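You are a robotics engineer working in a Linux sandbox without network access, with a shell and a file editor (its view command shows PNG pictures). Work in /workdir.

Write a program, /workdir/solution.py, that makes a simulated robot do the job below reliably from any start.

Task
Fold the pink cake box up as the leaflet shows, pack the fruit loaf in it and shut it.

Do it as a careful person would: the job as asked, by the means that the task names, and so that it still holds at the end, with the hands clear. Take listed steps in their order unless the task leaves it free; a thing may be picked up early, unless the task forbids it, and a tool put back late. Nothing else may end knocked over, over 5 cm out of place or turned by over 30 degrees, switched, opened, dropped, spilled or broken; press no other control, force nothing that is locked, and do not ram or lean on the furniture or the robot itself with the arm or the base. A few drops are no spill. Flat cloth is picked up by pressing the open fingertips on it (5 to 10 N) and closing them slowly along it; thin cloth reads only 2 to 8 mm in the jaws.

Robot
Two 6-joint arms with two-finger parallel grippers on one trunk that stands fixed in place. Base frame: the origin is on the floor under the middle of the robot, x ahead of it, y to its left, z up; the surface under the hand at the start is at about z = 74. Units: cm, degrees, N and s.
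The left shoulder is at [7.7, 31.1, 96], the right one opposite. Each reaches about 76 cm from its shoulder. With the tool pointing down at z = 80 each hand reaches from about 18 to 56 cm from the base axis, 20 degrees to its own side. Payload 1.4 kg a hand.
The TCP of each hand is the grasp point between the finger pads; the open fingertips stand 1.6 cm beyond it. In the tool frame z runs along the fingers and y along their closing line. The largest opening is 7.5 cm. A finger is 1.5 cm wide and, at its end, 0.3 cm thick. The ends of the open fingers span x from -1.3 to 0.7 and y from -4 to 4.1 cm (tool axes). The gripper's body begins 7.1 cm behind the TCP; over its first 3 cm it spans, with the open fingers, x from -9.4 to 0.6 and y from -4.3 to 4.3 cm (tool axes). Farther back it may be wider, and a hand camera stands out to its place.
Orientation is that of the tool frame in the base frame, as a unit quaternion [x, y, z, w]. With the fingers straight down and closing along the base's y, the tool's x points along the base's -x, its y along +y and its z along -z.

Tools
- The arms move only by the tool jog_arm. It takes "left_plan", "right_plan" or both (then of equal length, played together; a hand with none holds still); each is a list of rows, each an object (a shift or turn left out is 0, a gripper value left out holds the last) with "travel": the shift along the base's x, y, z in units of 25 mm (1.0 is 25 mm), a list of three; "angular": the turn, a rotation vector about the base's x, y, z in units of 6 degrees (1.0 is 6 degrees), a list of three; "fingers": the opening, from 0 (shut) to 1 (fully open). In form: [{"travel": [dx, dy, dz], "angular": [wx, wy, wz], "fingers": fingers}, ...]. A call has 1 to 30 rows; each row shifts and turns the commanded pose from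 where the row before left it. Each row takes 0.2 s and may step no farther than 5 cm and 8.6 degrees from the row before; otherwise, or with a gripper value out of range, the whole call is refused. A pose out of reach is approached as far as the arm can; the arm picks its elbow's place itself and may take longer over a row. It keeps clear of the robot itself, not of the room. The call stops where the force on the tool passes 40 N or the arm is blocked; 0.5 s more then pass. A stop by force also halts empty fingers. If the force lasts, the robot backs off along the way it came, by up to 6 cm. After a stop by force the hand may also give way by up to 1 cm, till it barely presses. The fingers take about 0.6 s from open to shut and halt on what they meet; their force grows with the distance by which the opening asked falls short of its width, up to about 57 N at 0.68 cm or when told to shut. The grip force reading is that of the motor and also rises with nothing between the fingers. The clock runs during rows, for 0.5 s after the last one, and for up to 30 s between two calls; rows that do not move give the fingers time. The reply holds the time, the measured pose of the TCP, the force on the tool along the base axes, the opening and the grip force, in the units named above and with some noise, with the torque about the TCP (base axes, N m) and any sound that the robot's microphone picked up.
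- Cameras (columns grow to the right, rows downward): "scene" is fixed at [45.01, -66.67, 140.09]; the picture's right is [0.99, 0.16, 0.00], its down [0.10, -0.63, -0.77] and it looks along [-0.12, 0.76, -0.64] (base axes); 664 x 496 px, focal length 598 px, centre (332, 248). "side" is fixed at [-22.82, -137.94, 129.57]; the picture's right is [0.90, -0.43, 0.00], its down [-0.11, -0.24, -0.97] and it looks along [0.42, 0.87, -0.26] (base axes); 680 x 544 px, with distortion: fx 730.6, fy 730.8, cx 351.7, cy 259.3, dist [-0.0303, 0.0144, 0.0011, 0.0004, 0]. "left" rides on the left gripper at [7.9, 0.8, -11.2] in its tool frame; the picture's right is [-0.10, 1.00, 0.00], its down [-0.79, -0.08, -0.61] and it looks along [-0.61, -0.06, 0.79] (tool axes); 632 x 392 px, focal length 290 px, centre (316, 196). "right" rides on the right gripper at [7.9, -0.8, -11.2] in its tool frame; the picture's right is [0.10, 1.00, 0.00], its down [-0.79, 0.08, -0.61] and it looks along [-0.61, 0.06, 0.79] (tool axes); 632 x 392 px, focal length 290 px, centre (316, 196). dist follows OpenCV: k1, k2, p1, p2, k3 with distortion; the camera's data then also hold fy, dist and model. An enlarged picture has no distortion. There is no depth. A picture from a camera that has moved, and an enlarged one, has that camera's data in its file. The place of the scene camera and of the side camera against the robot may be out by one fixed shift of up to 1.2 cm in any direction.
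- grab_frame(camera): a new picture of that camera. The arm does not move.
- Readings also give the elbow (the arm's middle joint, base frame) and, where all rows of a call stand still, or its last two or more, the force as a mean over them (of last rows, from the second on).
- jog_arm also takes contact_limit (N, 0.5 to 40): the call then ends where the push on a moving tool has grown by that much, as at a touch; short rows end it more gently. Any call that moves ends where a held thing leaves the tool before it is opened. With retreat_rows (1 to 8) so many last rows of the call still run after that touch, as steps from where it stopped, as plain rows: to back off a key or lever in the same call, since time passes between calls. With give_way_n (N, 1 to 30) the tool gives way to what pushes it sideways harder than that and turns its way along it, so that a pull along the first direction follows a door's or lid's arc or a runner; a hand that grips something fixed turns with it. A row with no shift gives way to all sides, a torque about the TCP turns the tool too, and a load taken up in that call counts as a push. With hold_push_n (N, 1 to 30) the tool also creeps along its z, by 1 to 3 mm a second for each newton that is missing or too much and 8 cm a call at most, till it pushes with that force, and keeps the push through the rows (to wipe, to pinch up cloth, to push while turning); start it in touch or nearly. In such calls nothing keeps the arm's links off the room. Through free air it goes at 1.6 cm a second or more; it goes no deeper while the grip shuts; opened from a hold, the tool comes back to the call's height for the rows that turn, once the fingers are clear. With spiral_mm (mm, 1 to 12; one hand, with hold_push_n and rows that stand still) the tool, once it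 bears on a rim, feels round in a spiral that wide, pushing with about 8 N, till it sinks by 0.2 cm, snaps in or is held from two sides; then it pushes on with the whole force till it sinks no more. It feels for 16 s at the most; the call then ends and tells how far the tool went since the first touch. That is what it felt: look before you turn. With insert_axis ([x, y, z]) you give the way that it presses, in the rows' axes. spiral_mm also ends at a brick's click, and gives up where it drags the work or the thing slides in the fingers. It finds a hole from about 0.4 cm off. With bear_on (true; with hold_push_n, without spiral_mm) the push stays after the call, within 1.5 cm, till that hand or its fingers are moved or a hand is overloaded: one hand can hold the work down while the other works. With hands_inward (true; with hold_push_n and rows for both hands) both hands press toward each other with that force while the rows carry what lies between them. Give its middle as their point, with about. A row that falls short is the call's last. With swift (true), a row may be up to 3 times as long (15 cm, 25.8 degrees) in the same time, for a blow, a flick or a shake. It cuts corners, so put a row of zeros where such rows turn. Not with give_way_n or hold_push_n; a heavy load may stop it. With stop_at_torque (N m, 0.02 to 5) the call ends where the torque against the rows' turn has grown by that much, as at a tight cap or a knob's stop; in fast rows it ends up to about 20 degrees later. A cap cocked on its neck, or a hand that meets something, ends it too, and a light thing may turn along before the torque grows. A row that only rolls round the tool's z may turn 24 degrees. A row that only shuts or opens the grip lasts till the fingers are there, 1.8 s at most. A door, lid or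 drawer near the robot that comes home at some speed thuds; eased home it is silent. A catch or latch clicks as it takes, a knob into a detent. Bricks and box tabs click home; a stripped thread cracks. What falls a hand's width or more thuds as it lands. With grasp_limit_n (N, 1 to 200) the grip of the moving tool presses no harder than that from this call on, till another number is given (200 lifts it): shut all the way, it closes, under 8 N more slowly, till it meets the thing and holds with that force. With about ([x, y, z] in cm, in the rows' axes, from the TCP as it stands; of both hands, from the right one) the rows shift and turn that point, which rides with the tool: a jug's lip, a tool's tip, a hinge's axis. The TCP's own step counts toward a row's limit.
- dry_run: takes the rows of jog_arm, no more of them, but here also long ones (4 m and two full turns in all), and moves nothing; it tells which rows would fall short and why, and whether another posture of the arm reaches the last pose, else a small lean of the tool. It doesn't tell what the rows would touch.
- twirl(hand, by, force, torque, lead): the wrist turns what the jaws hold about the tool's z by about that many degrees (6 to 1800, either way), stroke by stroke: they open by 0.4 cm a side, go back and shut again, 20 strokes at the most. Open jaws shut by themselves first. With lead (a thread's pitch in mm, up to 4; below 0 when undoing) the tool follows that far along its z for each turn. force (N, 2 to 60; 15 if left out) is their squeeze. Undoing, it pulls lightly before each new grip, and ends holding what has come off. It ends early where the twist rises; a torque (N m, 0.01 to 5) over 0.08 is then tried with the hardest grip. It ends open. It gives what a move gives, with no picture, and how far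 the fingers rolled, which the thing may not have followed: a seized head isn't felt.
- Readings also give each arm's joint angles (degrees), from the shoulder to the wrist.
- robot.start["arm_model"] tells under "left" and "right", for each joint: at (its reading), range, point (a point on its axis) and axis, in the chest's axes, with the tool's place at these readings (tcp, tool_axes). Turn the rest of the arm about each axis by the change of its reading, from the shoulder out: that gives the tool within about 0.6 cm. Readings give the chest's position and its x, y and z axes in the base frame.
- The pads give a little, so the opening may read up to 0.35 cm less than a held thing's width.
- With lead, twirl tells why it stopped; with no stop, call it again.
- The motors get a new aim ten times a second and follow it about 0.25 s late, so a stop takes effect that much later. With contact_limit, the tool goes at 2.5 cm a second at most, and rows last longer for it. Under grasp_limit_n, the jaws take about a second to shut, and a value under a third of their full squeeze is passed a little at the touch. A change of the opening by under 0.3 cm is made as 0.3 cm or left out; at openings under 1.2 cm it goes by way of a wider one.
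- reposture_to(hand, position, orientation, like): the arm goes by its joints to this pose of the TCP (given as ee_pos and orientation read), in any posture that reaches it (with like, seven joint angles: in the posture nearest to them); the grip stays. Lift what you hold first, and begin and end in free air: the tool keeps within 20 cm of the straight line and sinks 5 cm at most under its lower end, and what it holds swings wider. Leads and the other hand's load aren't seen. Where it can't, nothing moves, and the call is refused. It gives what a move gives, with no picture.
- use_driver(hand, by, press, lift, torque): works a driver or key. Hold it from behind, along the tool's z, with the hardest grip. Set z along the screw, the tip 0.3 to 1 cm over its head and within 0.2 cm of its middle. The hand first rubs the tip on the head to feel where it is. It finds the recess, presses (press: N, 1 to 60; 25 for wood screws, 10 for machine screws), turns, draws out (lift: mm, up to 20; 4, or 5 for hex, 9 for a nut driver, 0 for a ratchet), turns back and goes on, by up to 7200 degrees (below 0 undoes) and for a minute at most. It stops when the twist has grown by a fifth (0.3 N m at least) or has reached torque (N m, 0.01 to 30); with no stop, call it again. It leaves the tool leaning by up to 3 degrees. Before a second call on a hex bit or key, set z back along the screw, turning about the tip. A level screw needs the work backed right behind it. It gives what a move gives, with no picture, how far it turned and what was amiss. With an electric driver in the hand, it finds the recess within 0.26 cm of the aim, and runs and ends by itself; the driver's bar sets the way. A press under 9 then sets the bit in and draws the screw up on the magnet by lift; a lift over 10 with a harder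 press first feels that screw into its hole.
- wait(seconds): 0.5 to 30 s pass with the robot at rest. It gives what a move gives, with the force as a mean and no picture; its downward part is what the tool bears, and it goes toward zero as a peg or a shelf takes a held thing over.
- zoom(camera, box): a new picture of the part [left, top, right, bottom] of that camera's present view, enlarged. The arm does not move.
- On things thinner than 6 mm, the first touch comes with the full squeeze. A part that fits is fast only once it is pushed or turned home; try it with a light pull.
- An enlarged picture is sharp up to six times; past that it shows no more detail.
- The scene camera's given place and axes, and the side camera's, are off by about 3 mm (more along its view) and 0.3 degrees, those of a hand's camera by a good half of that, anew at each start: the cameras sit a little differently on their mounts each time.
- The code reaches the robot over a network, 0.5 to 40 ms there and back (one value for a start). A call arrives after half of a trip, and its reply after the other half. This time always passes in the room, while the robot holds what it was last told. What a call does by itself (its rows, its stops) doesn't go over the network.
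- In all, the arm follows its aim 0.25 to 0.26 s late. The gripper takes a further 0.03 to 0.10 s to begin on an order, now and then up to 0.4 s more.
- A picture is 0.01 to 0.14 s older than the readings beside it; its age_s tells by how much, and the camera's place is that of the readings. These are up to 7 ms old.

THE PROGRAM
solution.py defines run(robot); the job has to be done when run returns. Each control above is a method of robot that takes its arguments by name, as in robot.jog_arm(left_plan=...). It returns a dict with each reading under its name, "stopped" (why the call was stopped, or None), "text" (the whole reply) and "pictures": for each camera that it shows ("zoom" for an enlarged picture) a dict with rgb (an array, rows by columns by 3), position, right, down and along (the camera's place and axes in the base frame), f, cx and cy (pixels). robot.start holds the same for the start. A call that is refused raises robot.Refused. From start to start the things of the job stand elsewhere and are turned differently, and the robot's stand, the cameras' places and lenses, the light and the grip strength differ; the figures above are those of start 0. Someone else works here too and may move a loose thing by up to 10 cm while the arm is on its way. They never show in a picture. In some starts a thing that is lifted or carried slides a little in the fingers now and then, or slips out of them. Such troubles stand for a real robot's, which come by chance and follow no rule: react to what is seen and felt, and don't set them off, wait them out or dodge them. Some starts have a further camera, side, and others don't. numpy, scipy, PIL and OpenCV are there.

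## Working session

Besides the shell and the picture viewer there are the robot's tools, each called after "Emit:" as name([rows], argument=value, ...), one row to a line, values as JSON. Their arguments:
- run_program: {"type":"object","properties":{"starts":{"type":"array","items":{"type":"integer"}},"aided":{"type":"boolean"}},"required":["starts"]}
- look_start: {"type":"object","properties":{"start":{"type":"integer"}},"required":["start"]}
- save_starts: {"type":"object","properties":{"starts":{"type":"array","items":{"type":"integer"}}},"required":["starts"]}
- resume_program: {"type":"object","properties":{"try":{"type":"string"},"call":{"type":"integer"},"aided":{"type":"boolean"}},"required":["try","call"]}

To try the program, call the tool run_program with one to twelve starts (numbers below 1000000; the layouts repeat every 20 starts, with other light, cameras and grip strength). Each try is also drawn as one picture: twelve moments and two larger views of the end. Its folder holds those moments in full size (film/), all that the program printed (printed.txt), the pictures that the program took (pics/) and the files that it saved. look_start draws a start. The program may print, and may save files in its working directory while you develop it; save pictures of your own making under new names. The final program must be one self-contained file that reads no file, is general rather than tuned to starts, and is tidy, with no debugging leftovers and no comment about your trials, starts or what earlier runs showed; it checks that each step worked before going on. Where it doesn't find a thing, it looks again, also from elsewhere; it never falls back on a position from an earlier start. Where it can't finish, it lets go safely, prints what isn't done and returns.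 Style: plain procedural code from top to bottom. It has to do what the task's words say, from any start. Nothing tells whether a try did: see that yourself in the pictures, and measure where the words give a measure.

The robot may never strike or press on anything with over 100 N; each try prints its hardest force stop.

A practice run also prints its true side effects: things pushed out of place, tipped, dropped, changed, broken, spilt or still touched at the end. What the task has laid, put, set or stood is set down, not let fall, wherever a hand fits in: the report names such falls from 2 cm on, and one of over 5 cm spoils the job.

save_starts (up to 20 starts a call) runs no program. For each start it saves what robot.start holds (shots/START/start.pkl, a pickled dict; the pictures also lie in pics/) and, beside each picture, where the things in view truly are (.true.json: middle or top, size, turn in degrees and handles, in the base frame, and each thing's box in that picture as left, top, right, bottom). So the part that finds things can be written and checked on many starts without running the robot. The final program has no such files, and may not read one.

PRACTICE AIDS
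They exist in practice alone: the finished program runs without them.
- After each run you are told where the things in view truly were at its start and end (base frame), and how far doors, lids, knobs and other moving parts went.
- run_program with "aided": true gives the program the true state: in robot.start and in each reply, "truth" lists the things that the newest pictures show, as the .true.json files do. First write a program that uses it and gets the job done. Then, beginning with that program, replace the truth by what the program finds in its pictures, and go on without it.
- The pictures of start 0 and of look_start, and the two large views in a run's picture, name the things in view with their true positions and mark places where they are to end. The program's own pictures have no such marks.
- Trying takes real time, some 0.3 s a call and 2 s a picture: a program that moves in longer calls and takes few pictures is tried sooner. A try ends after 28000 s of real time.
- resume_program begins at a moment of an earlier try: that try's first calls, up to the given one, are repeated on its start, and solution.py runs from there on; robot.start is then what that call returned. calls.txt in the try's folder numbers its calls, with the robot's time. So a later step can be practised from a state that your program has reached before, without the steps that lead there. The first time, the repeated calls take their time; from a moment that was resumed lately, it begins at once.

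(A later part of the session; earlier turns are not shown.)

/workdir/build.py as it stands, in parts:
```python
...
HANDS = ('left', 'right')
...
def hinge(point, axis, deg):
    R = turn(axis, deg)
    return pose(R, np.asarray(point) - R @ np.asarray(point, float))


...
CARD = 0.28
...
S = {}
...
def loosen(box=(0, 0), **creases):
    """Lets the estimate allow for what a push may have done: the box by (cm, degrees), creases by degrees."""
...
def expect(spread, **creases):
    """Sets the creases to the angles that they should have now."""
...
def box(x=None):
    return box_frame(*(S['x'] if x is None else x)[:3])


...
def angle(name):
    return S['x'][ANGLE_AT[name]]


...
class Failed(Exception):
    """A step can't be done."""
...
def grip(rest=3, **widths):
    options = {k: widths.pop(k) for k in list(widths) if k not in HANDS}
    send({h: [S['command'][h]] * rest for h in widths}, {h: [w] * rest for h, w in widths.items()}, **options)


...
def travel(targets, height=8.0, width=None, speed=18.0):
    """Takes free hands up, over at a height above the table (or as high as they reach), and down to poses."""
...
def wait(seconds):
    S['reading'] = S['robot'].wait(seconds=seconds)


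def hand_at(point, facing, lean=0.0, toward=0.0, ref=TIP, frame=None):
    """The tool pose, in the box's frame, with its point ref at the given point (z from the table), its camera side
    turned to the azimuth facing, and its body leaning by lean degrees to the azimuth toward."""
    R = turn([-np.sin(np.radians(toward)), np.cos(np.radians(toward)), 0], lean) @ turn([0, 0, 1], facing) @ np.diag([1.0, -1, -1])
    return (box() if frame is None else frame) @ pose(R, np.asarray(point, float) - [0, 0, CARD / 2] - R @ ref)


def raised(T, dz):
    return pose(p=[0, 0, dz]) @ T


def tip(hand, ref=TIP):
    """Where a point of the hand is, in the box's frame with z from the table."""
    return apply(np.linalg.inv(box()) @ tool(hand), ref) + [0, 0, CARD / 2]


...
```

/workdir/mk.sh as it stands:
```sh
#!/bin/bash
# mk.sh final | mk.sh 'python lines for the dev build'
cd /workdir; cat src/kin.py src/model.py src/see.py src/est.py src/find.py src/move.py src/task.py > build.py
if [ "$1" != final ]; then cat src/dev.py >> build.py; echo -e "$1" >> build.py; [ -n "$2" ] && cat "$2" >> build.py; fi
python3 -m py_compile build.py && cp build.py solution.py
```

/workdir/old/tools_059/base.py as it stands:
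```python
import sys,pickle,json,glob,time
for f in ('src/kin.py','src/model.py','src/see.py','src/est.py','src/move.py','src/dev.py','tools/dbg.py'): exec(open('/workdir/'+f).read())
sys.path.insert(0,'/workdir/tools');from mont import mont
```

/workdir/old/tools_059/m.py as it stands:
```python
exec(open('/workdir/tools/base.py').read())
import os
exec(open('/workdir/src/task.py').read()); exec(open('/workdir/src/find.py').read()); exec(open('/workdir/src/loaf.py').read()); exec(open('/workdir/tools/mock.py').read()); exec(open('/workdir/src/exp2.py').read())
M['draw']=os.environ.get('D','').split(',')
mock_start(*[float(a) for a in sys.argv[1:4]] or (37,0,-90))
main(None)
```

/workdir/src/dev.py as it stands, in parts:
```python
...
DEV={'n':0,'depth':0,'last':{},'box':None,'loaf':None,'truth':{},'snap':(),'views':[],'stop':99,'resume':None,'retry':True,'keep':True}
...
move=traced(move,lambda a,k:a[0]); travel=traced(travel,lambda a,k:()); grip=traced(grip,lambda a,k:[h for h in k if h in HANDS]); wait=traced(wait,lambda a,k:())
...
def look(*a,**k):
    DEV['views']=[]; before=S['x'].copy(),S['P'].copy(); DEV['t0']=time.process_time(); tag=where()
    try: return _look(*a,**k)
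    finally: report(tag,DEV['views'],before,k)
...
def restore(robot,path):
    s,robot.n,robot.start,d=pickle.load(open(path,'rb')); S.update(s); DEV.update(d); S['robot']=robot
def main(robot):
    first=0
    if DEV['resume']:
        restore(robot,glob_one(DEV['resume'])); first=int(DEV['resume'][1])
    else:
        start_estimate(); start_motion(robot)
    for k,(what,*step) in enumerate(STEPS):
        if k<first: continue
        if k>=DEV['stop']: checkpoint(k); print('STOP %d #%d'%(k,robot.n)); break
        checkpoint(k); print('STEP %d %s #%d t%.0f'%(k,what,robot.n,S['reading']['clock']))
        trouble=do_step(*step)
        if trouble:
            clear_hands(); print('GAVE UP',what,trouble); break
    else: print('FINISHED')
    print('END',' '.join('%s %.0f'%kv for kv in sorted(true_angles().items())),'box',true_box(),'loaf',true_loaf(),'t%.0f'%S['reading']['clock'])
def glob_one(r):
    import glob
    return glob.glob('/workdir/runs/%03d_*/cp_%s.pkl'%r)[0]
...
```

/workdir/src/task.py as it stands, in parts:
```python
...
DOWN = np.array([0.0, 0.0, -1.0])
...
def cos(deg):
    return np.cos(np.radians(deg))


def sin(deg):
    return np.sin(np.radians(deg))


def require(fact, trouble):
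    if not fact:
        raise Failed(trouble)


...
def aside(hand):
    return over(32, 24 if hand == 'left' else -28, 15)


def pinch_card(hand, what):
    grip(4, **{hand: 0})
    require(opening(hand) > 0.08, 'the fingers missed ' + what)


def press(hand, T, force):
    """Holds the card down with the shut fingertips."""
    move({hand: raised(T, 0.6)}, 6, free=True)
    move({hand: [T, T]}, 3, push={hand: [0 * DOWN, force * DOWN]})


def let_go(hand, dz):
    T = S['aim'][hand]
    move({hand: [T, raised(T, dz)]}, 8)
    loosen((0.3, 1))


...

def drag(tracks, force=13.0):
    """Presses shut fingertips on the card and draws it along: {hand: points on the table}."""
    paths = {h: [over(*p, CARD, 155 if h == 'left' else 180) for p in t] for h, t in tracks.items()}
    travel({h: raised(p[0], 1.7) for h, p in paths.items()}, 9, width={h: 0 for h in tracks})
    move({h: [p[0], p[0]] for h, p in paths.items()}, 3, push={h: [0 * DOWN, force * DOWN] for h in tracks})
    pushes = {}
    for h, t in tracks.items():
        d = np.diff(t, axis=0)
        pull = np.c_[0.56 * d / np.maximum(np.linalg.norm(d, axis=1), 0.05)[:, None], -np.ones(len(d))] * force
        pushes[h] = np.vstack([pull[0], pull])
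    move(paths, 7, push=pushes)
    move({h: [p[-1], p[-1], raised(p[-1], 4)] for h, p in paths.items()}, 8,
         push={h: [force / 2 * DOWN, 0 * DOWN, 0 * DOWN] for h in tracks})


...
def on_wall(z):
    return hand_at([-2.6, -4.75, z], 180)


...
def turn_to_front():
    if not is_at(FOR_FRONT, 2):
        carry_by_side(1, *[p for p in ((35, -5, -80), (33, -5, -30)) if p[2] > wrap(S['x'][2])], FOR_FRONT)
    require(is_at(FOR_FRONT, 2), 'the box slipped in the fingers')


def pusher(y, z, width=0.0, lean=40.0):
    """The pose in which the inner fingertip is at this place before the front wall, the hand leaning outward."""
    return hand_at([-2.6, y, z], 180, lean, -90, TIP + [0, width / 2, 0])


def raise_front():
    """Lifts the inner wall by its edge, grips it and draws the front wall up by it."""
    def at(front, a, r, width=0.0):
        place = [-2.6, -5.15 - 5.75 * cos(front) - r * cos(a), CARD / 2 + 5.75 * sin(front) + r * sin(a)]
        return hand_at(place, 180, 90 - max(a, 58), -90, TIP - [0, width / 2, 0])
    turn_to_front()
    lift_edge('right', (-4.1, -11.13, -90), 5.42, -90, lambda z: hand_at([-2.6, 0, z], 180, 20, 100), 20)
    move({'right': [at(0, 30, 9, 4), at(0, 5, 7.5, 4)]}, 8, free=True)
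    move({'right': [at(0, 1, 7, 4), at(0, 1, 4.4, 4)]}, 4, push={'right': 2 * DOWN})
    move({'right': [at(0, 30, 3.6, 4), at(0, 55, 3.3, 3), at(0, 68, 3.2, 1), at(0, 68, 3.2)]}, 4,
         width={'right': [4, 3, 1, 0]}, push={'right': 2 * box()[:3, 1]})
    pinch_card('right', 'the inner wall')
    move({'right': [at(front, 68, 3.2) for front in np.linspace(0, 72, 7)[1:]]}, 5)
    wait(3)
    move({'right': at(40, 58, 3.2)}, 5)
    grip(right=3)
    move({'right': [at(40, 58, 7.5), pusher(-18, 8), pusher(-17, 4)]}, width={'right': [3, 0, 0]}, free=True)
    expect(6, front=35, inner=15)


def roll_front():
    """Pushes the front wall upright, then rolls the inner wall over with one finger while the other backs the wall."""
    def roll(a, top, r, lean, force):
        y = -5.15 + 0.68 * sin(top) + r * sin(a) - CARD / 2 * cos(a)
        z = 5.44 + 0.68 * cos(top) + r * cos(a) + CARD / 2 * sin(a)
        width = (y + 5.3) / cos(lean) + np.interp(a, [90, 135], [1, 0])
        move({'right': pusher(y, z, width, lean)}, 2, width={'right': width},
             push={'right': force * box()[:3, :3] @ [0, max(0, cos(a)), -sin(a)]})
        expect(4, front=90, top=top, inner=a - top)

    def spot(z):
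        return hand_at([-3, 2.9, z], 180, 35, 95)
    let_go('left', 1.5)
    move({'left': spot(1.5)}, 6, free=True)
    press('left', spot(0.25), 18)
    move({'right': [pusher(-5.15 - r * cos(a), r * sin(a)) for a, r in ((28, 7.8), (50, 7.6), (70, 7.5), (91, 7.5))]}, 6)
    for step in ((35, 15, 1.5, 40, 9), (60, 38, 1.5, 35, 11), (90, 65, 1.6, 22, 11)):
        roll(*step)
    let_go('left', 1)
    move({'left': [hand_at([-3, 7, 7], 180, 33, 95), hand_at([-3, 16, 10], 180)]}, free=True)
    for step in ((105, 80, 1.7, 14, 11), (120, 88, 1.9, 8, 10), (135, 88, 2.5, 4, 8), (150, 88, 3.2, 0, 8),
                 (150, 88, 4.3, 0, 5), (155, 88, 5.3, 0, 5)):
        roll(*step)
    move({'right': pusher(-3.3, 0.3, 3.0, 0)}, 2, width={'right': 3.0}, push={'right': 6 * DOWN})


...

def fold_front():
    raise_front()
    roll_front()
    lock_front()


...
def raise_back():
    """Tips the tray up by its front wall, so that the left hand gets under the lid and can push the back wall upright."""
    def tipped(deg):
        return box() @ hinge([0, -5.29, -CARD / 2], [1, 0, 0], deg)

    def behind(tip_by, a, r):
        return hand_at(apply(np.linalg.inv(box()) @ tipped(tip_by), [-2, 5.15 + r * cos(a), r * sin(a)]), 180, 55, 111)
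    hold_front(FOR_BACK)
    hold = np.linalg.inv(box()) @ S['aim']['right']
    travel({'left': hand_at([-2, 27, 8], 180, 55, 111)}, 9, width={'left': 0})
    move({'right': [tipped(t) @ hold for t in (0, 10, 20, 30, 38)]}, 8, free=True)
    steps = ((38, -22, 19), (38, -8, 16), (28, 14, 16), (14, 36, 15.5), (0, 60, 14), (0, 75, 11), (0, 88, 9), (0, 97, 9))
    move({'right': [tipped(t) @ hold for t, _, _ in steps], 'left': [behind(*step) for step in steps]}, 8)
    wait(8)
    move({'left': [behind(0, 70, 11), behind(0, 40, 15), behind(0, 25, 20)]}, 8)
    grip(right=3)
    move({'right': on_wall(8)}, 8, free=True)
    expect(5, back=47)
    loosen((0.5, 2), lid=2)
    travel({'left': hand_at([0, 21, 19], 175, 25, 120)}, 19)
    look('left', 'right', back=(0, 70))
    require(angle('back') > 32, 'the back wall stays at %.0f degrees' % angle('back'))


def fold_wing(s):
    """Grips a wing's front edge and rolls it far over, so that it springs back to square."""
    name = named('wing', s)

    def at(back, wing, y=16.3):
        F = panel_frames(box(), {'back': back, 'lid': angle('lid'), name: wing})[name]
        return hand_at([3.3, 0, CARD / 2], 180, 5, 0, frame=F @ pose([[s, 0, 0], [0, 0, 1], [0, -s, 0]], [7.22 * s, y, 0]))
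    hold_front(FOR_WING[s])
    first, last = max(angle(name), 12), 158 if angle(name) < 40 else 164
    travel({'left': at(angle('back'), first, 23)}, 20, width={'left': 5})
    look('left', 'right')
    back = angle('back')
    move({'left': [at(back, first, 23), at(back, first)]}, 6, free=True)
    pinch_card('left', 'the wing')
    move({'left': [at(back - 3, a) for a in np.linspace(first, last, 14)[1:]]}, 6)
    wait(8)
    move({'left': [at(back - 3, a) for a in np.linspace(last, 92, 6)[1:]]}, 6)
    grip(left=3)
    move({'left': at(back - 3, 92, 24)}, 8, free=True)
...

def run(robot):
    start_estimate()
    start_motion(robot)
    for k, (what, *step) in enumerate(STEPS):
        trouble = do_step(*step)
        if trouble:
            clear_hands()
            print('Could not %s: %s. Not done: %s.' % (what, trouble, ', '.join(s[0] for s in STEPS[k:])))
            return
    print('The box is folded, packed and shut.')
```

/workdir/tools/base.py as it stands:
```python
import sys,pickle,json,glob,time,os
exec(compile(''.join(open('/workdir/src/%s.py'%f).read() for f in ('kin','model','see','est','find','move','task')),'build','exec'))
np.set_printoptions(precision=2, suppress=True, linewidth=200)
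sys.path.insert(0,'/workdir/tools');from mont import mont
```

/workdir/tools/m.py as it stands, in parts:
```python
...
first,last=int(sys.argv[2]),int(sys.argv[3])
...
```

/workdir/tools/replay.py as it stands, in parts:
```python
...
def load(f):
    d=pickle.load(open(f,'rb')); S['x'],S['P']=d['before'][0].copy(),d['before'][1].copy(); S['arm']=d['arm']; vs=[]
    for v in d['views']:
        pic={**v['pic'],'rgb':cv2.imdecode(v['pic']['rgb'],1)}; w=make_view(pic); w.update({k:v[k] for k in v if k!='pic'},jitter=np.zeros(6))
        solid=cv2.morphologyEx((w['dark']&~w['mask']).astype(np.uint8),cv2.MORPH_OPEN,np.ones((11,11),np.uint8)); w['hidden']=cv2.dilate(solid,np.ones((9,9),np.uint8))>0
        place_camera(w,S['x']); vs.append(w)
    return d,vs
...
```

```bash
cd /workdir
cp -r src old/src_063 && python3 - <<'E'
import re
p='src/task.py'; s=open(p).read()
a=s.index('def raise_front():'); b=s.index('def fold_front():')
s=s[:a]+'''def tipped(deg):
    """The box's frame when it is tipped forward over its front crease."""
    return box() @ hinge([0, -5.2, -CARD / 2], [1, 0, 0], deg)


def crease_front():
    """Tips the tray forward by an ear, which bends the front crease against the table and leaves the front wall raised."""
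    def at(z):
        return hand_at([-4.2, -4.82, z], 180)
    travel({'right': at(8), 'left': aside('left')}, 9, width={'right': 3})
    look('right')
    move({'right': [at(7.5), at(2.8)]}, 6, free=True)
    pinch_card('right', 'the ear')
    path = [tipped(deg) @ np.linalg.inv(box()) @ S['aim']['right'] for deg in np.linspace(0, 55, 6)]
    move({'right': path}, 8, push={'right': 8 * DOWN})
    wait(4)
    move({'right': path[-2::-1]}, 8, push={'right': np.outer([6, 4, 2, 1, 0], DOWN)})
    grip(right=2)
    move({'right': [at(8), at(10)]}, 8, free=True)
    expect(6, front=25)
    loosen((0.5, 2))


def roll_front():
    """Pushes the front wall upright, then rolls the inner wall over with one finger while the other backs the wall:
    first close to the creases, so that the strip on top bends, then far from them."""
    def roll(a, top, r, lean, force):
        y = -5.15 + 0.68 * sin(top) + r * sin(a) - CARD / 2 * cos(a)
        z = 5.44 + 0.68 * cos(top) + r * cos(a) + CARD / 2 * sin(a)
        width = (y + 5.3) / cos(lean) + np.interp(a, [90, 135], [1, 0])
        move({'right': pusher(y, z, width, lean)}, 2, width={'right': width},
             push={'right': force * box()[:3, :3] @ [0, max(0, cos(a)), -sin(a)]})
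        expect(4, front=90, top=top, inner=a - top)

    def spot(z):
        return hand_at([-3, 2.9, z], 180, 35, 95)
    travel({'left': spot(7), 'right': pusher(-18, 8)}, 10, width={'left': 0, 'right': 0})
    look('left', 'right', front=(0, 70))
    require(angle('front') > 14, 'the front wall stays flat')
    move({'left': spot(1.5), 'right': pusher(-17, 2.5)}, 8, free=True)
    press('left', spot(0.25), 20)
    move({'right': [pusher(-5.15 - r * cos(a), r * sin(a)) for a, r in ((22, 8), (50, 7.6), (70, 7.5), (91, 7.5))]}, 6)
    for step in ((30, 20, 1.5, 40, 12), (55, 46, 1.6, 35, 11), (85, 76, 2.2, 28, 8)):
        roll(*step)
    let_go('left', 1)
    move({'left': [hand_at([-3, 7, 7], 180, 33, 95), hand_at([-3, 16, 10], 180)]}, free=True)
    for step in ((95, 86, 3.8, 22, 6), (110, 88, 3.9, 16, 10), (130, 88, 4, 8, 7), (148, 88, 4.3, 0, 5), (155, 88, 5.3, 0, 5)):
        roll(*step)
    move({'right': pusher(-3.3, 0.3, 3.0, 0)}, 2, width={'right': 3.0}, push={'right': 6 * DOWN})


def lock_front():
    """Squeezes the double wall gently, till the tabs find their slots, then presses on its top till both have clicked."""
    for _ in range(4):
        move({'right': on_wall(1.3)}, 2, width={'right': 2.0})
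        grip(8, right=0, grasp_limit_n=7.5)
        grip(4, right=3, grasp_limit_n=200)
        expect(3, front=90, top=80, inner=100, sideL=89, sideR=89, fearL=90, fearR=90)
        loosen((0.5, 2))
        move({'right': on_wall(7.5)}, 6, free=True)
        grip(right=0)
        look('right')
        press('right', on_wall(5.7), 20)
        move({'right': [on_wall(5.7), on_wall(7.5), on_wall(7.5)]}, 8, width={'right': [0, 0, 3]})
        if S['clicks'] >= 2:
            expect(1, front=90, top=89, inner=91)
            return
        move({'right': on_wall(0.3)}, 6, free=True)
    raise Failed('the tabs do not click into their slots')


'''+s[b:]
s=s.replace('''def fold_front():
    raise_front()
''','''def fold_front():
    turn_to_front()
    crease_front()
''')
s=s.replace('''    def tipped(deg):
        return box() @ hinge([0, -5.29, -CARD / 2], [1, 0, 0], deg)

''','')
s=s.replace('def drag(tracks, force=13.0)','def drag(tracks, force=11.0)')
open(p,'w').write(s)
p='src/dev.py'; s=open(p).read()
s=s.replace("restore(robot,glob_one(DEV['resume'])); first=int(DEV['resume'][1])","path,first=glob_one(robot.start); restore(robot,path)")
a=s.index('def glob_one(r):'); b=s.index('def run(robot):')
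s=s[:a]+'''def glob_one(start):
    import glob
    best=None
    for log in glob.glob('/workdir/runs/%03d_*/log.txt'%DEV['resume']):
        for m in re.finditer(r'^(?:STEP|STOP) (\\d+) .*?t(\\d+)$',open(log).read(),re.M):
            if abs(int(m[2])-start['clock'])<6:
                path=log.replace('log.txt','cp_%s.pkl'%m[1]); r=pickle.load(open(path,'rb'))[0]['reading']
                d=sum(np.abs(np.array(r[h+'_ee_pos'])-start[h+'_ee_pos']).sum() for h in HANDS)+0.001*abs(r['clock']-start['clock'])
                if best is None or d<best[0]: best=d,path,int(m[1])
    print('RESUME',best)
    return best[1:]
'''+s[b:]
s=s.replace("print('STOP %d #%d'%(k,robot.n))","print('STOP %d #%d t%.0f'%(k,robot.n,S['reading']['clock']))")
open(p,'w').write(s)
E
cat tools/m.py | head -80; python3 tools/m.py 5 7 7 2>&1 | tail -30
```

```text
# m.py start first last [touch]
exec(open('/workdir/tools/base.py').read()); exec(open('/workdir/tools/mock.py').read())
M['draw']=os.environ.get('D','').split(',')
first,last=int(sys.argv[2]),int(sys.argv[3])
for n in eval('['+sys.argv[1]+']'):
    print('START',n); mock_start(n)
    if last<=3: EASELS=({12:(46,17),8:(48,19),3:(45.5,29),2:(45,40)}.get(n,(55,30)),)
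    for k,(what,f,*a) in enumerate(STEPS[:last]):
        M['touch']=len(sys.argv)>4 and k>=first; M['every']=2 if k>=first else 1000
        if last>3 and k>=first: print('--',k,what,'t%.0f'%M['t'],S['x'][:3])
        try: globals()[f.__name__](*a)
        except Failed as e: print('FAILED',k,what,e); break
START 5
 drag:902              t22 easel -0.9 l;  
 drag:903              t24 easel -1.4 l;  
 drag:909              t29 easel -1.4 l;  
 lift_edge:1022        t67 Chands 3.3 rail/f+1;  
```

```bash
cd /workdir && python3 tools/m.py 7 7 8 t 2>&1 | tail -40 | cut -c1-200
```

```text
START 7
 drag:902              t17 easel -0.3 l;  
 drag:903              t19 easel -0.6 l;  
 drag:909              t21 easel -0.6 l;  
 lift_edge:1022        t43 Chands 3.3 rail/f+1;  
-- 7 fold and lock the front wall t194 [ 39.5   0.  -90. ]
 carry_by_side:957     t198  | 
 carry_by_side:959     t200  | 
 slide_held:945        t204 easel -0.0 box; | 
 carry_by_side:963     t206  | 
 crease_front:1117     t211  | 
 crease_front:1119     t213  | 
 crease_front:1122     t216  | 
 crease_front:1124     t222  | rf-1/fearL -0.3
 crease_front:1126     t224  | 
 roll_front:1144       t229  | 
 roll_front:1147       t230  | 
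 press:874             t231  | 
 press:875             t233  | lf+1/base -0.1
 roll_front:1149       t237  | lf+1/base -0.1
 roll:1138             t238  | lf+1/base -0.1
 roll:1138             t239  | lf+1/base -0.1, rf+1/inner -0.1
 roll:1138             t241  | lf+1/base -0.1, rf+1/inner -0.1
 let_go:880            t243  | rf+1/inner 0.0
 roll_front:1153       t245  | rf+1/inner 0.0
 roll:1138             t246  | rf+1/inner -0.2
 roll:1138             t248  | rf+1/inner -0.2
 roll:1138             t249  | rf-1/front 0.1, rf+1/inner -0.3, rf-1/fearL 0.2
 roll:1138             t251  | rf-1/front -0.1, rf-1/top 0.0, rf+1/inner -0.4, rf-1/fearR 0.2, rf-1/fearL 0.0
 roll:1138             t252  | rf-1/front -0.1, ru-1/top 0.0, rf+1/inner -0.1, rf-1/fearR 0.0, rf-1/fearL 0.0
 roll_front:1156       t253  | rf+1/base 0.0, rf+1/inner -0.4
 lock_front:1162       t255  | rf+1/inner -0.1
 lock_front:1167       t256  | 
 press:874             t257  | 
 press:875             t259  | rf-1/front 0.3, rf+1/top 0.0, rf+1/inner 0.1
 lock_front:1171       t262  | 
```

```bash
cd /workdir && ./mk.sh "DEV.update(retry=False,resume=63)" && sed -i -E 's/^(STEP [0-9]+ .* t[0-9]+) *$/\1/' runs/063_*/log.txt && grep -c STEP runs/063_start5/log.txt; grep -n "jog_arm\|grab" runs/063_start5/calls.txt | sed -n '134,138p' | cut -c1-120
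```

```text
8
138:138 263.0 s jog_arm
139:139 263.9 s jog_arm
140:140 264.0 s grab_frame
141:141 265.8 s jog_arm
142:142 267.4 s jog_arm
```

Emit:
resume_program(try="063_start5", call=136, aided=true)

```text
start 5: the program ran to its end; ended at 361 s after 63 calls; force stops 0; side effects: none; picture: runs/064_start5/film.png
truly, at the start (base frame, cm): pink cake box middle [46.1, 16.9, 74.1], turned -83.0 degrees; fruit loaf middle [52.4, -9.3, 75.5], turned -76.0 degrees; pink cake box inside top [46.2, 16.9, 74.3], turned -83.0 degrees; pink cake box wall top middle [35.3, 15.6, 74.1], turned to -0.0 degrees (shut 90.0, open 0.0); pink cake box inner wall middle [32.4, 15.3, 74.1], turned to 0.0 degrees (shut 90.0, open 0.0); pink cake box front wall middle [38.3, 16.0, 74.1], turned to -0.0 degrees (shut 90.0, open 0.0); pink cake box left front ear middle [37.2, 26.2, 74.1], turned to -0.0 degrees (shut 90.0, open 0.0); pink cake box left side middle [44.9, 27.1, 74.1], turned to -0.0 degrees (shut 90.0, open 0.0); pink cake box right front ear middle [39.6, 5.8, 74.1], turned to -0.0 degrees (shut 90.0, open 0.0); pink cake box right side middle [47.3, 6.7, 74.1], turned to -0.0 degrees (shut 90.0, open 0.0); pink cake box back wall middle [53.9, 17.8, 74.1], turned to -0.0 degrees (shut 90.0, open 0.0); pink cake box left back ear middle [52.6, 28.0, 74.1], turned to 0.0 degrees (shut 90.0, open 0.0); pink cake box right back ear middle [55.0, 7.6, 74.1], turned to 0.0 degrees (shut 90.0, open 0.0); pink cake box lid middle [61.1, 18.7, 74.1], turned to -0.0 degrees (shut 90.0, open 0.0); pink cake box left lid wing middle [60.3, 27.6, 74.1], turned to 0.0 degrees (shut 90.0, open 0.0); pink cake box right lid wing middle [62.4, 9.8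, 74.1], turned to 0.0 degrees (shut 90.0, open 0.0)
truly, at the end (base frame, cm): pink cake box middle [41.3, 7.0, 74.2], turned -11.0 degrees; fruit loaf middle [50.1, -25.1, 75.5], turned 180.0 degrees; pink cake box inside top [41.3, 7.1, 74.3], turned -11.0 degrees; pink cake box inner wall middle [39.7, -1.4, 80.7], turned to 10.9 degrees (shut 90.0, open 0.0); pink cake box wall top middle [39.5, -2.1, 77.8], turned to 56.2 degrees (shut 90.0, open 0.0); pink cake box left back ear middle [34.7, 16.1, 76.8], turned to -5.9 degrees (shut 90.0, open 0.0); pink cake box left front ear middle [35.5, 3.0, 77.1], turned to 87.6 degrees (shut 90.0, open 0.0); pink cake box front wall middle [39.9, -0.2, 75.8], turned to 39.0 degrees (shut 90.0, open 0.0); pink cake box left side middle [33.5, 8.4, 76.8], turned to 84.9 degrees (shut 90.0, open 0.0); pink cake box right front ear middle [45.2, 1.2, 77.0], turned to 87.5 degrees (shut 90.0, open 0.0); pink cake box back wall middle [42.8, 14.6, 74.2], turned to -0.6 degrees (shut 90.0, open 0.0); pink cake box left lid wing middle [35.4, 23.7, 74.2], turned to 0.2 degrees (shut 90.0, open 0.0); pink cake box lid middle [44.1, 21.8, 74.2], turned to 0.2 degrees (shut 90.0, open 0.0); pink cake box right side middle [49.0, 5.5, 76.8], turned to 86.0 degrees (shut 90.0, open 0.0); pink cake box right back ear middle [50.9, 12.9, 76.8], turned to -9.3 degrees (shut 90.0, open 0.0); pink cake box lid flap middle [45.4, 28.5, 74.2], turned to 0.4 degrees (shut 90.0, open 0.0)
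truly, parts that move: pink cake box wall top turns from 90 (shut) to 0 (open) degrees: -0 at the start, -0 to 95.9 on the way, 56.2 at the end; pink cake box inner wall turns from 90 (shut) to 0 (open) degrees: 0 at the start, 0 to 25.2 on the way, 10.9 at the end; pink cake box front wall turns from 90 (shut) to 0 (open) degrees: -0 at the start, -0.4 to 91.5 on the way, 39 at the end; pink cake box left front ear turns from 90 (shut) to 0 (open) degrees: -0 at the start, -17.9 to 148.8 on the way, 87.6 at the end; pink cake box left side turns from 90 (shut) to 0 (open) degrees: -0 at the start, -0 to 142.6 on the way, 84.9 at the end; pink cake box right front ear turns from 90 (shut) to 0 (open) degrees: -0 at the start, -22.9 to 148.5 on the way, 87.5 at the end; pink cake box right side turns from 90 (shut) to 0 (open) degrees: -0 at the start, -0 to 144.5 on the way, 86 at the end; pink cake box back wall turns from 90 (shut) to 0 (open) degrees: -0 at the start, -1.4 to 1 on the way, -0.6 at the end
```

```bash
cd /workdir && cut -c1-200 runs/064_start5/log.txt | sed -n '10,70p'; ls runs/064_start5 | head -30
```

```text
LOOK 2 carry_by_side:964 #149 agree 129/137 err [ 0.2 -0.5 -0.5] bearL -0/-6 bearR -0/-9 cpu 0.1
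 t crease_front:1117 #152 t282 
LOOK 3 crease_front:1118 #153 agree 176/193 err [ 0.3 -0.4 -0.3] bearL -0/-6 bearR -0/-9 cpu 0.1
 m crease_front:1119 #154 t284 | r tip [-4.1 -4.8 2.9] off [0.1 0. 0.1] F [0. 0. 2.] w 3.01
 g pinch_card:868 #155 t286 | r tip [-4.1 -4.8 2.9] off [0.1 0.1 0.1] F [-1. -0. 4.] w 0.22
 m crease_front:1122 #156 t289 fearL 87 front 54 | box [37.9 -5.1 2. ] tilt 54 | r tip [-4.2 -7.4 1.6] off [0. -0.1 -0.3] F [2. 0. 8.] w 0.22
 w crease_front:1123 #157 t293 sideL 84 tilt 54
 m crease_front:1124 #158 t296 front 28 | box [38. -2.7 2. ] | r tip [-4.2 -4.6 2.9] off [0. 0.2 0.1] F [-4. -3. 2.] w 0.22
 g crease_front:1125 #159 t298 | r tip [-4.1 -4.6 2.9] off [0.1 0.3 0.1] F [0. 0. -1.] w 2.02
 m crease_front:1126 #160 t300 | r tip [-4.3 -4.8 9.8] off [-0.1 0.1 -0.2] F [1. -1. -3.] w 2.02
 t roll_front:1144 #163 t305 
LOOK 4 roll_front:1145 #165 agree 152/184 190/206 err [ 0.2 -0.5 -0.6] bearL -0/-6 bearR -0/-9 cpu 0.7
 m roll_front:1147 #166 t307 | l tip [-3.2 2.8 1.5] off [-0.2 -0.1 -0. ] F [1. 1. 2.] w 0.00 | r tip [-2.7 -17. 2.3] off [-0.1 0. -0.2] F [-4. -1. 2.] w 0.00
 m press:874 #167 t308 | l tip [-3.2 2.8 0.9] off [-0.2 -0.1 0.1] F [0. 0. 2.] w 0.00
 m press:875 #168 t310 | l tip [-3.5 3.2 0. ] off [-0.5 0.3 -0.2] F [-2. 2. 24.] w 0.00
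 m roll_front:1149 #169 t313 fearL 89 front 84 inner 4 top 5 | r tip [-2.7 -5.4 7.4] off [-0.1 -0.4 -0.1] F [-1. -2. -3.] w 0.00
 m roll:1138 #170 t315 fearL 102 fearR 106 front 91 inner 10 top 15 | r tip [-2.7 -4.8 6.6] off [-0.1 0.3 -0.1] F [-1. -6. 5.] w 2.27
 m roll:1138 #171 t316 fearL 105 fearR 109 top 50 | r tip [-2.7 -4.4 5.5] off [-0.1 0.4 -0.5] F [-5. -4. 6.] w 3.26
 m roll:1138 #172 t318 top 69 | r tip [-2.7 -4.7 4.8] off [-0.1 -0.4 -0.1] F [-4. -5. 10.] w 4.42
 m let_go:880 #173 t320 fearR 107 top 70 | l tip [-3.1 2.8 1.1] off [-0.1 -0.1 -0.2] F [-0. 0. -4.] w 0.00
 m roll_front:1153 #174 t322 fearR 105 sideL 85 top 72 | l tip [-2.9 16. 10.2] off [0.1 -0. 0.2] F [-5. 4. -0.] w 0.00
 m roll:1138 #175 t324 | box [38.1 -0.9 2. ] | r tip [-2.5 -3.6 4.7] off [0.1 -0.2 0.5] F [-5. -6. 9.] w 5.89
 m roll:1138 #176 t325 inner 12 sideL 89 sideR 89 top 83 | r tip [-2.6 -3.4 4.5] off [0. -0.1 1. ] F [-3. -6. 14.] w 5.31
 m roll:1138 #177 t326 fearL 100 fearR 100 sideL 92 sideR 92 top 92 | r tip [-2.5 -2.9 4.6] off [0.1 0.5 1.9] F [-4. -6. 15.] w 4.13
 m roll:1138 #178 t328 | r tip [-2.5 -2.5 4.8] off [0.1 1.2 2.9] F [-4. -4. 17.] w 3.14
 m roll:1138 #179 t330 inner 16 | r tip [-2.5 -2.5 4.7] off [0.1 1.2 4. ] F [-0. -3. 24.] w 3.14
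 m roll_front:1156 #180 t331 fearL 98 fearR 98 inner 23 | r tip [-2.3 -2.8 4.6] off [0.3 2. 4.3] F [-0. 1. 20.] w 3.14
 m lock_front:1162 #181 t332 inner 25 | r tip [-2.3 -2.3 4.7] off [0.3 2.5 3.4] F [-4. -1. 6.] w 2.18
 g lock_front:1163 #182 t339 fearL 95 fearR 95 front 90 inner 23 top 94 | r tip [-2.3 -2.4 4.7] off [0.3 2.4 3.4] F [-4. -2. 6.] w 2.14
 g lock_front:1164 #183 t341 fearL 92 fearR 91 inner 19 top 96 | r tip [-2.3 -2.5 4.6] off [0.3 2.2 3.3] F [-3. -1. 5.] w 3.04
 m lock_front:1167 #184 t343 fearL 88 fearR 88 front 59 inner 11 sideL 85 sideR 86 top 59 | box [37.6 1.1 -1. ] | r tip [-3.2 -3.9 7.5] off [-0.6 0.9 -0. ] F [0. -0. -4.] w 3.04
 g lock_front:1168 #185 t344 front 52 top 56 | r tip [-3.2 -3.9 7.5] off [-0.6 0.9 0. ] F [0. -0. -3.] w 0.00
LOOK 6 lock_front:1169 #186 agree 54/96 err [ 0.5 -1.5 -0.6] bearL -0/-6 bearR -0/-9 front 90/52 inner 100/11 sideL 89/85 top 80/56 cpu 0.1
 m press:874 #187 t346 front 58 top 65 | box [37.5 2.1 -2. ] | r tip [-2.9 -4.3 6.7] off [-0.3 0.4 0.4] F [-4. -4. 1.] w 0.00
 m press:875 #188 t348 front 28 | box [40.8 6.4 -16. ] tilt 23 | r tip [-3.5 -6.8 1.5] off [-0.9 -2. -4.2] F [-2. -1. 2.] w 0.00
 m lock_front:1171 #189 t350 front 41 top 52 | box [40.7 6.5 -12. ] | r tip [-2.7 -4.7 7.4] off [-0.1 0. -0.1] F [1. -1. -3.] w 3.01
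 m lock_front:1175 #190 t352 front 28 inner 16 top 91 | box [40.8 6.5 -13. ] tilt 17 | r tip [-3. -4.6 0.8] off [-0.4 0.1 0.5] F [1. -1. 4.] w 2.98
 m lock_front:1162 #191 t353 top 80 | box [41.1 6.7 -12. ] tilt 10 | r tip [-2.6 -4.4 1.6] off [-0. 0.4 0.3] F [-1. -1. -2.] w 2.02
 g lock_front:1163 #192 t356 inner 14 top 73 | box [41.2 6.6 -11. ] tilt 9 | r tip [-2.6 -4.3 1.9] off [0. 0.5 0.6] F [-2. -1. -1.] w 0.00
 g lock_front:1164 #193 t358 front 25 top 78 | box [41.3 7. -11. ] | r tip [-2.5 -4.2 1.9] off [0.1 0.5 0.6] F [-1. -1. -1.] w 3.01
 m lock_front:1167 #194 t360 front 39 inner 11 top 56 | r tip [-2.9 -4.5 7.4] off [-0.3 0.2 -0.1] F [1. -1. -2.] w 3.01
 g lock_front:1168 #195 t361 | r tip [-2.9 -4.6 7.4] off [-0.3 0.2 -0.1] F [0. -1. -3.] w 0.00
LOOK 7 lock_front:1169 #196 agree 2/72 err [-3.2 -7.4  9.4] bearL -0/-6 bearR -0/-9 front 90/39 inner 100/11 sideL 89/85 top 80/56 cpu 0.1
TROUBLE fold_front () the box is not where it was #196
calls.txt
cp_7.pkl
film
film.png
l001.pkl
l002.pkl
l003.pkl
l004.pkl
l006.pkl
l007.pkl
log.txt
pics
printed.txt
s001_carry_by_side_right.jpg
s002_carry_by_side_right.jpg
s003_crease_front_right.jpg
s004_roll_front_left.jpg
s005_roll_front_right.jpg
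s006_lock_front_right.jpg
s007_lock_front_right.jpg
s008_trouble_right.jpg
s009_trouble_left.jpg
s010_trouble_side.jpg
solution.py
```

```bash
cd /workdir && python3 - <<'E'
p='src/task.py'; s=open(p).read()
s=s.replace('''    """Pushes the front wall upright, then rolls the inner wall over with one finger while the other backs the wall:
    first close to the creases, so that the strip on top bends, then far from them."""''','''    """Pushes the front wall upright, then rolls the inner wall over with one finger while the other backs the wall.
    The finger pushes close to the two creases, so that the strip between them bends over first."""''')
s=s.replace("((30, 20, 1.5, 40, 12), (55, 46, 1.6, 35, 11), (85, 76, 2.2, 28, 8))","((30, 19, 2.4, 40, 10), (55, 44, 2.4, 36, 10), (80, 69, 2.5, 32, 10), (100, 87, 2.6, 28, 12))")
s=s.replace("((95, 86, 3.8, 22, 6), (110, 88, 3.9, 16, 10), (130, 88, 4, 8, 7), (148, 88, 4.3, 0, 5), (155, 88, 5.3, 0, 5))","((118, 88, 2.6, 18, 13), (135, 88, 2.7, 8, 11), (150, 88, 3.2, 0, 8), (152, 88, 4.3, 0, 6), (155, 88, 5.3, 0, 5))")
s=s.replace('''    move({'right': pusher(-3.3, 0.3, 3.0, 0)}, 2, width={'right': 3.0}, push={'right': 6 * DOWN})
''','''    move({'right': pusher(-3.3, 0.3, 3.0, 0)}, 2, width={'right': 3.0}, push={'right': 6 * DOWN})
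    require(tip('right')[2] < 2, 'the inner wall does not roll over')
''')
open(p,'w').write(s)
E
python3 tools/m.py 7 7 8 t 2>&1 | tail -22 | head -16 | cut -c1-200; ./mk.sh "DEV.update(retry=False,resume=63)"
```

```text
 roll_front:1144       t229  | 
 roll_front:1147       t230  | 
 press:874             t231  | 
 press:875             t233  | lf+1/base -0.1
 roll_front:1149       t237  | lf+1/base -0.1
 roll:1138             t238  | lf+1/base -0.1
 roll:1138             t239  | lf+1/base -0.1, rf+1/inner -0.3
 roll:1138             t241  | lf+1/base -0.1, rf+1/inner -0.1
 roll:1138             t242  | lf+1/base -0.1, rf+1/inner -0.1
 let_go:880            t244  | rf+1/inner -0.0
 roll_front:1153       t246  | rf+1/inner -0.0
 roll:1138             t248  | rf-1/front 0.3, rf+1/inner -0.1
 roll:1138             t250  | rf-1/front 0.1, rf+1/inner -0.1, rf-1/fearL 0.2
 roll:1138             t251  | rf-1/front -0.0, rf-1/top 0.1, rf+1/inner -0.1, rf-1/fearL 0.1
 roll:1138             t253  | rf-1/front 0.0, rf-1/top 0.2, rf+1/inner -0.1, rf-1/fearR 0.1, rf-1/fearL 0.1
 roll:1138             t254  | rf-1/front -0.1, ru-1/top 0.0, rf+1/inner -0.1, rf-1/fearR 0.0, rf-1/fearL 0.0
```

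Emit:
resume_program(try="063_start5", call=136, aided=true)

```text
start 5: the program ran to its end; ended at 693 s after 250 calls; force stops 0; side effects: none; picture: runs/065_start5/film.png
truly, at the start (base frame, cm): pink cake box middle [46.1, 16.9, 74.1], turned -83.0 degrees; fruit loaf middle [52.4, -9.3, 75.5], turned -76.0 degrees; pink cake box inside top [46.2, 16.9, 74.3], turned -83.0 degrees; pink cake box wall top middle [35.3, 15.6, 74.1], turned to -0.0 degrees (shut 90.0, open 0.0); pink cake box inner wall middle [32.4, 15.3, 74.1], turned to 0.0 degrees (shut 90.0, open 0.0); pink cake box front wall middle [38.3, 16.0, 74.1], turned to -0.0 degrees (shut 90.0, open 0.0); pink cake box left front ear middle [37.2, 26.2, 74.1], turned to -0.0 degrees (shut 90.0, open 0.0); pink cake box left side middle [44.9, 27.1, 74.1], turned to -0.0 degrees (shut 90.0, open 0.0); pink cake box right front ear middle [39.6, 5.8, 74.1], turned to -0.0 degrees (shut 90.0, open 0.0); pink cake box right side middle [47.3, 6.7, 74.1], turned to -0.0 degrees (shut 90.0, open 0.0); pink cake box back wall middle [53.9, 17.8, 74.1], turned to -0.0 degrees (shut 90.0, open 0.0); pink cake box left back ear middle [52.6, 28.0, 74.1], turned to 0.0 degrees (shut 90.0, open 0.0); pink cake box right back ear middle [55.0, 7.6, 74.1], turned to 0.0 degrees (shut 90.0, open 0.0); pink cake box lid middle [61.1, 18.7, 74.1], turned to -0.0 degrees (shut 90.0, open 0.0); pink cake box left lid wing middle [60.3, 27.6, 74.1], turned to 0.0 degrees (shut 90.0, open 0.0); pink cake box right lid wing middle [62.4, 9.8, 74.1], turned to 0.0 degrees (shut 90.0, open 0.0)
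truly, at the end (base frame, cm): pink cake box middle [38.7, -2.5, 74.1], turned -15.0 degrees; fruit loaf middle [38.7, -2.4, 75.8], turned 164.0 degrees; pink cake box wall top middle [37.5, -7.2, 79.5], turned to 87.1 degrees (shut 90.0, open 0.0); pink cake box front wall middle [37.4, -7.5, 76.8], turned to 89.5 degrees (shut 90.0, open 0.0); pink cake box inner wall middle [37.6, -6.8, 76.9], turned to 92.1 degrees (shut 90.0, open 0.0); pink cake box lid flap middle [37.7, -6.4, 77.0], turned to 85.8 degrees (shut 90.0, open 0.0); pink cake box left front ear middle [32.9, -6.0, 76.8], turned to 89.6 degrees (shut 90.0, open 0.0); pink cake box lid middle [38.9, -1.8, 79.3], turned to 94.0 degrees (shut 90.0, open 0.0); pink cake box back wall middle [40.1, 2.6, 76.8], turned to 87.7 degrees (shut 90.0, open 0.0); pink cake box left back ear middle [35.4, 3.4, 76.8], turned to 89.5 degrees (shut 90.0, open 0.0); pink cake box right back ear middle [44.5, 1.0, 76.8], turned to 89.5 degrees (shut 90.0, open 0.0); pink cake box right lid wing middle [45.8, -3.8, 77.5], turned to 91.9 degrees (shut 90.0, open 0.0); pink cake box left lid wing middle [31.9, -0.2, 77.5], turned to 90.8 degrees (shut 90.0, open 0.0); pink cake box right side middle [46.1, -4.5, 76.8], turned to 89.7 degrees (shut 90.0, open 0.0); pink cake box left side middle [31.3, -0.6, 76.8], turned to 89.7 degrees (shut 90.0, open 0.0)
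truly, parts that move: pink cake box wall top turns from 90 (shut) to 0 (open) degrees: -0 at the start, -0 to 97.9 on the way, 87.1 at the end; pink cake box inner wall turns from 90 (shut) to 0 (open) degrees: 0 at the start, 0 to 108.5 on the way, 92.1 at the end; pink cake box front wall turns from 90 (shut) to 0 (open) degrees: -0 at the start, -0 to 91.1 on the way, 89.5 at the end; pink cake box left front ear turns from 90 (shut) to 0 (open) degrees: -0 at the start, -0 to 99.1 on the way, 89.6 at the end; pink cake box left side turns from 90 (shut) to 0 (open) degrees: -0 at the start, -0 to 90.2 on the way, 89.7 at the end; pink cake box right front ear turns from 90 (shut) to 0 (open) degrees: -0 at the start, -0 to 102.7 on the way, 89.6 at the end; pink cake box right side turns from 90 (shut) to 0 (open) degrees: -0 at the start, -0 to 90.2 on the way, 89.7 at the end; pink cake box back wall turns from 90 (shut) to 0 (open) degrees: -0 at the start, -0.6 to 90.5 on the way, 87.7 at the end
```

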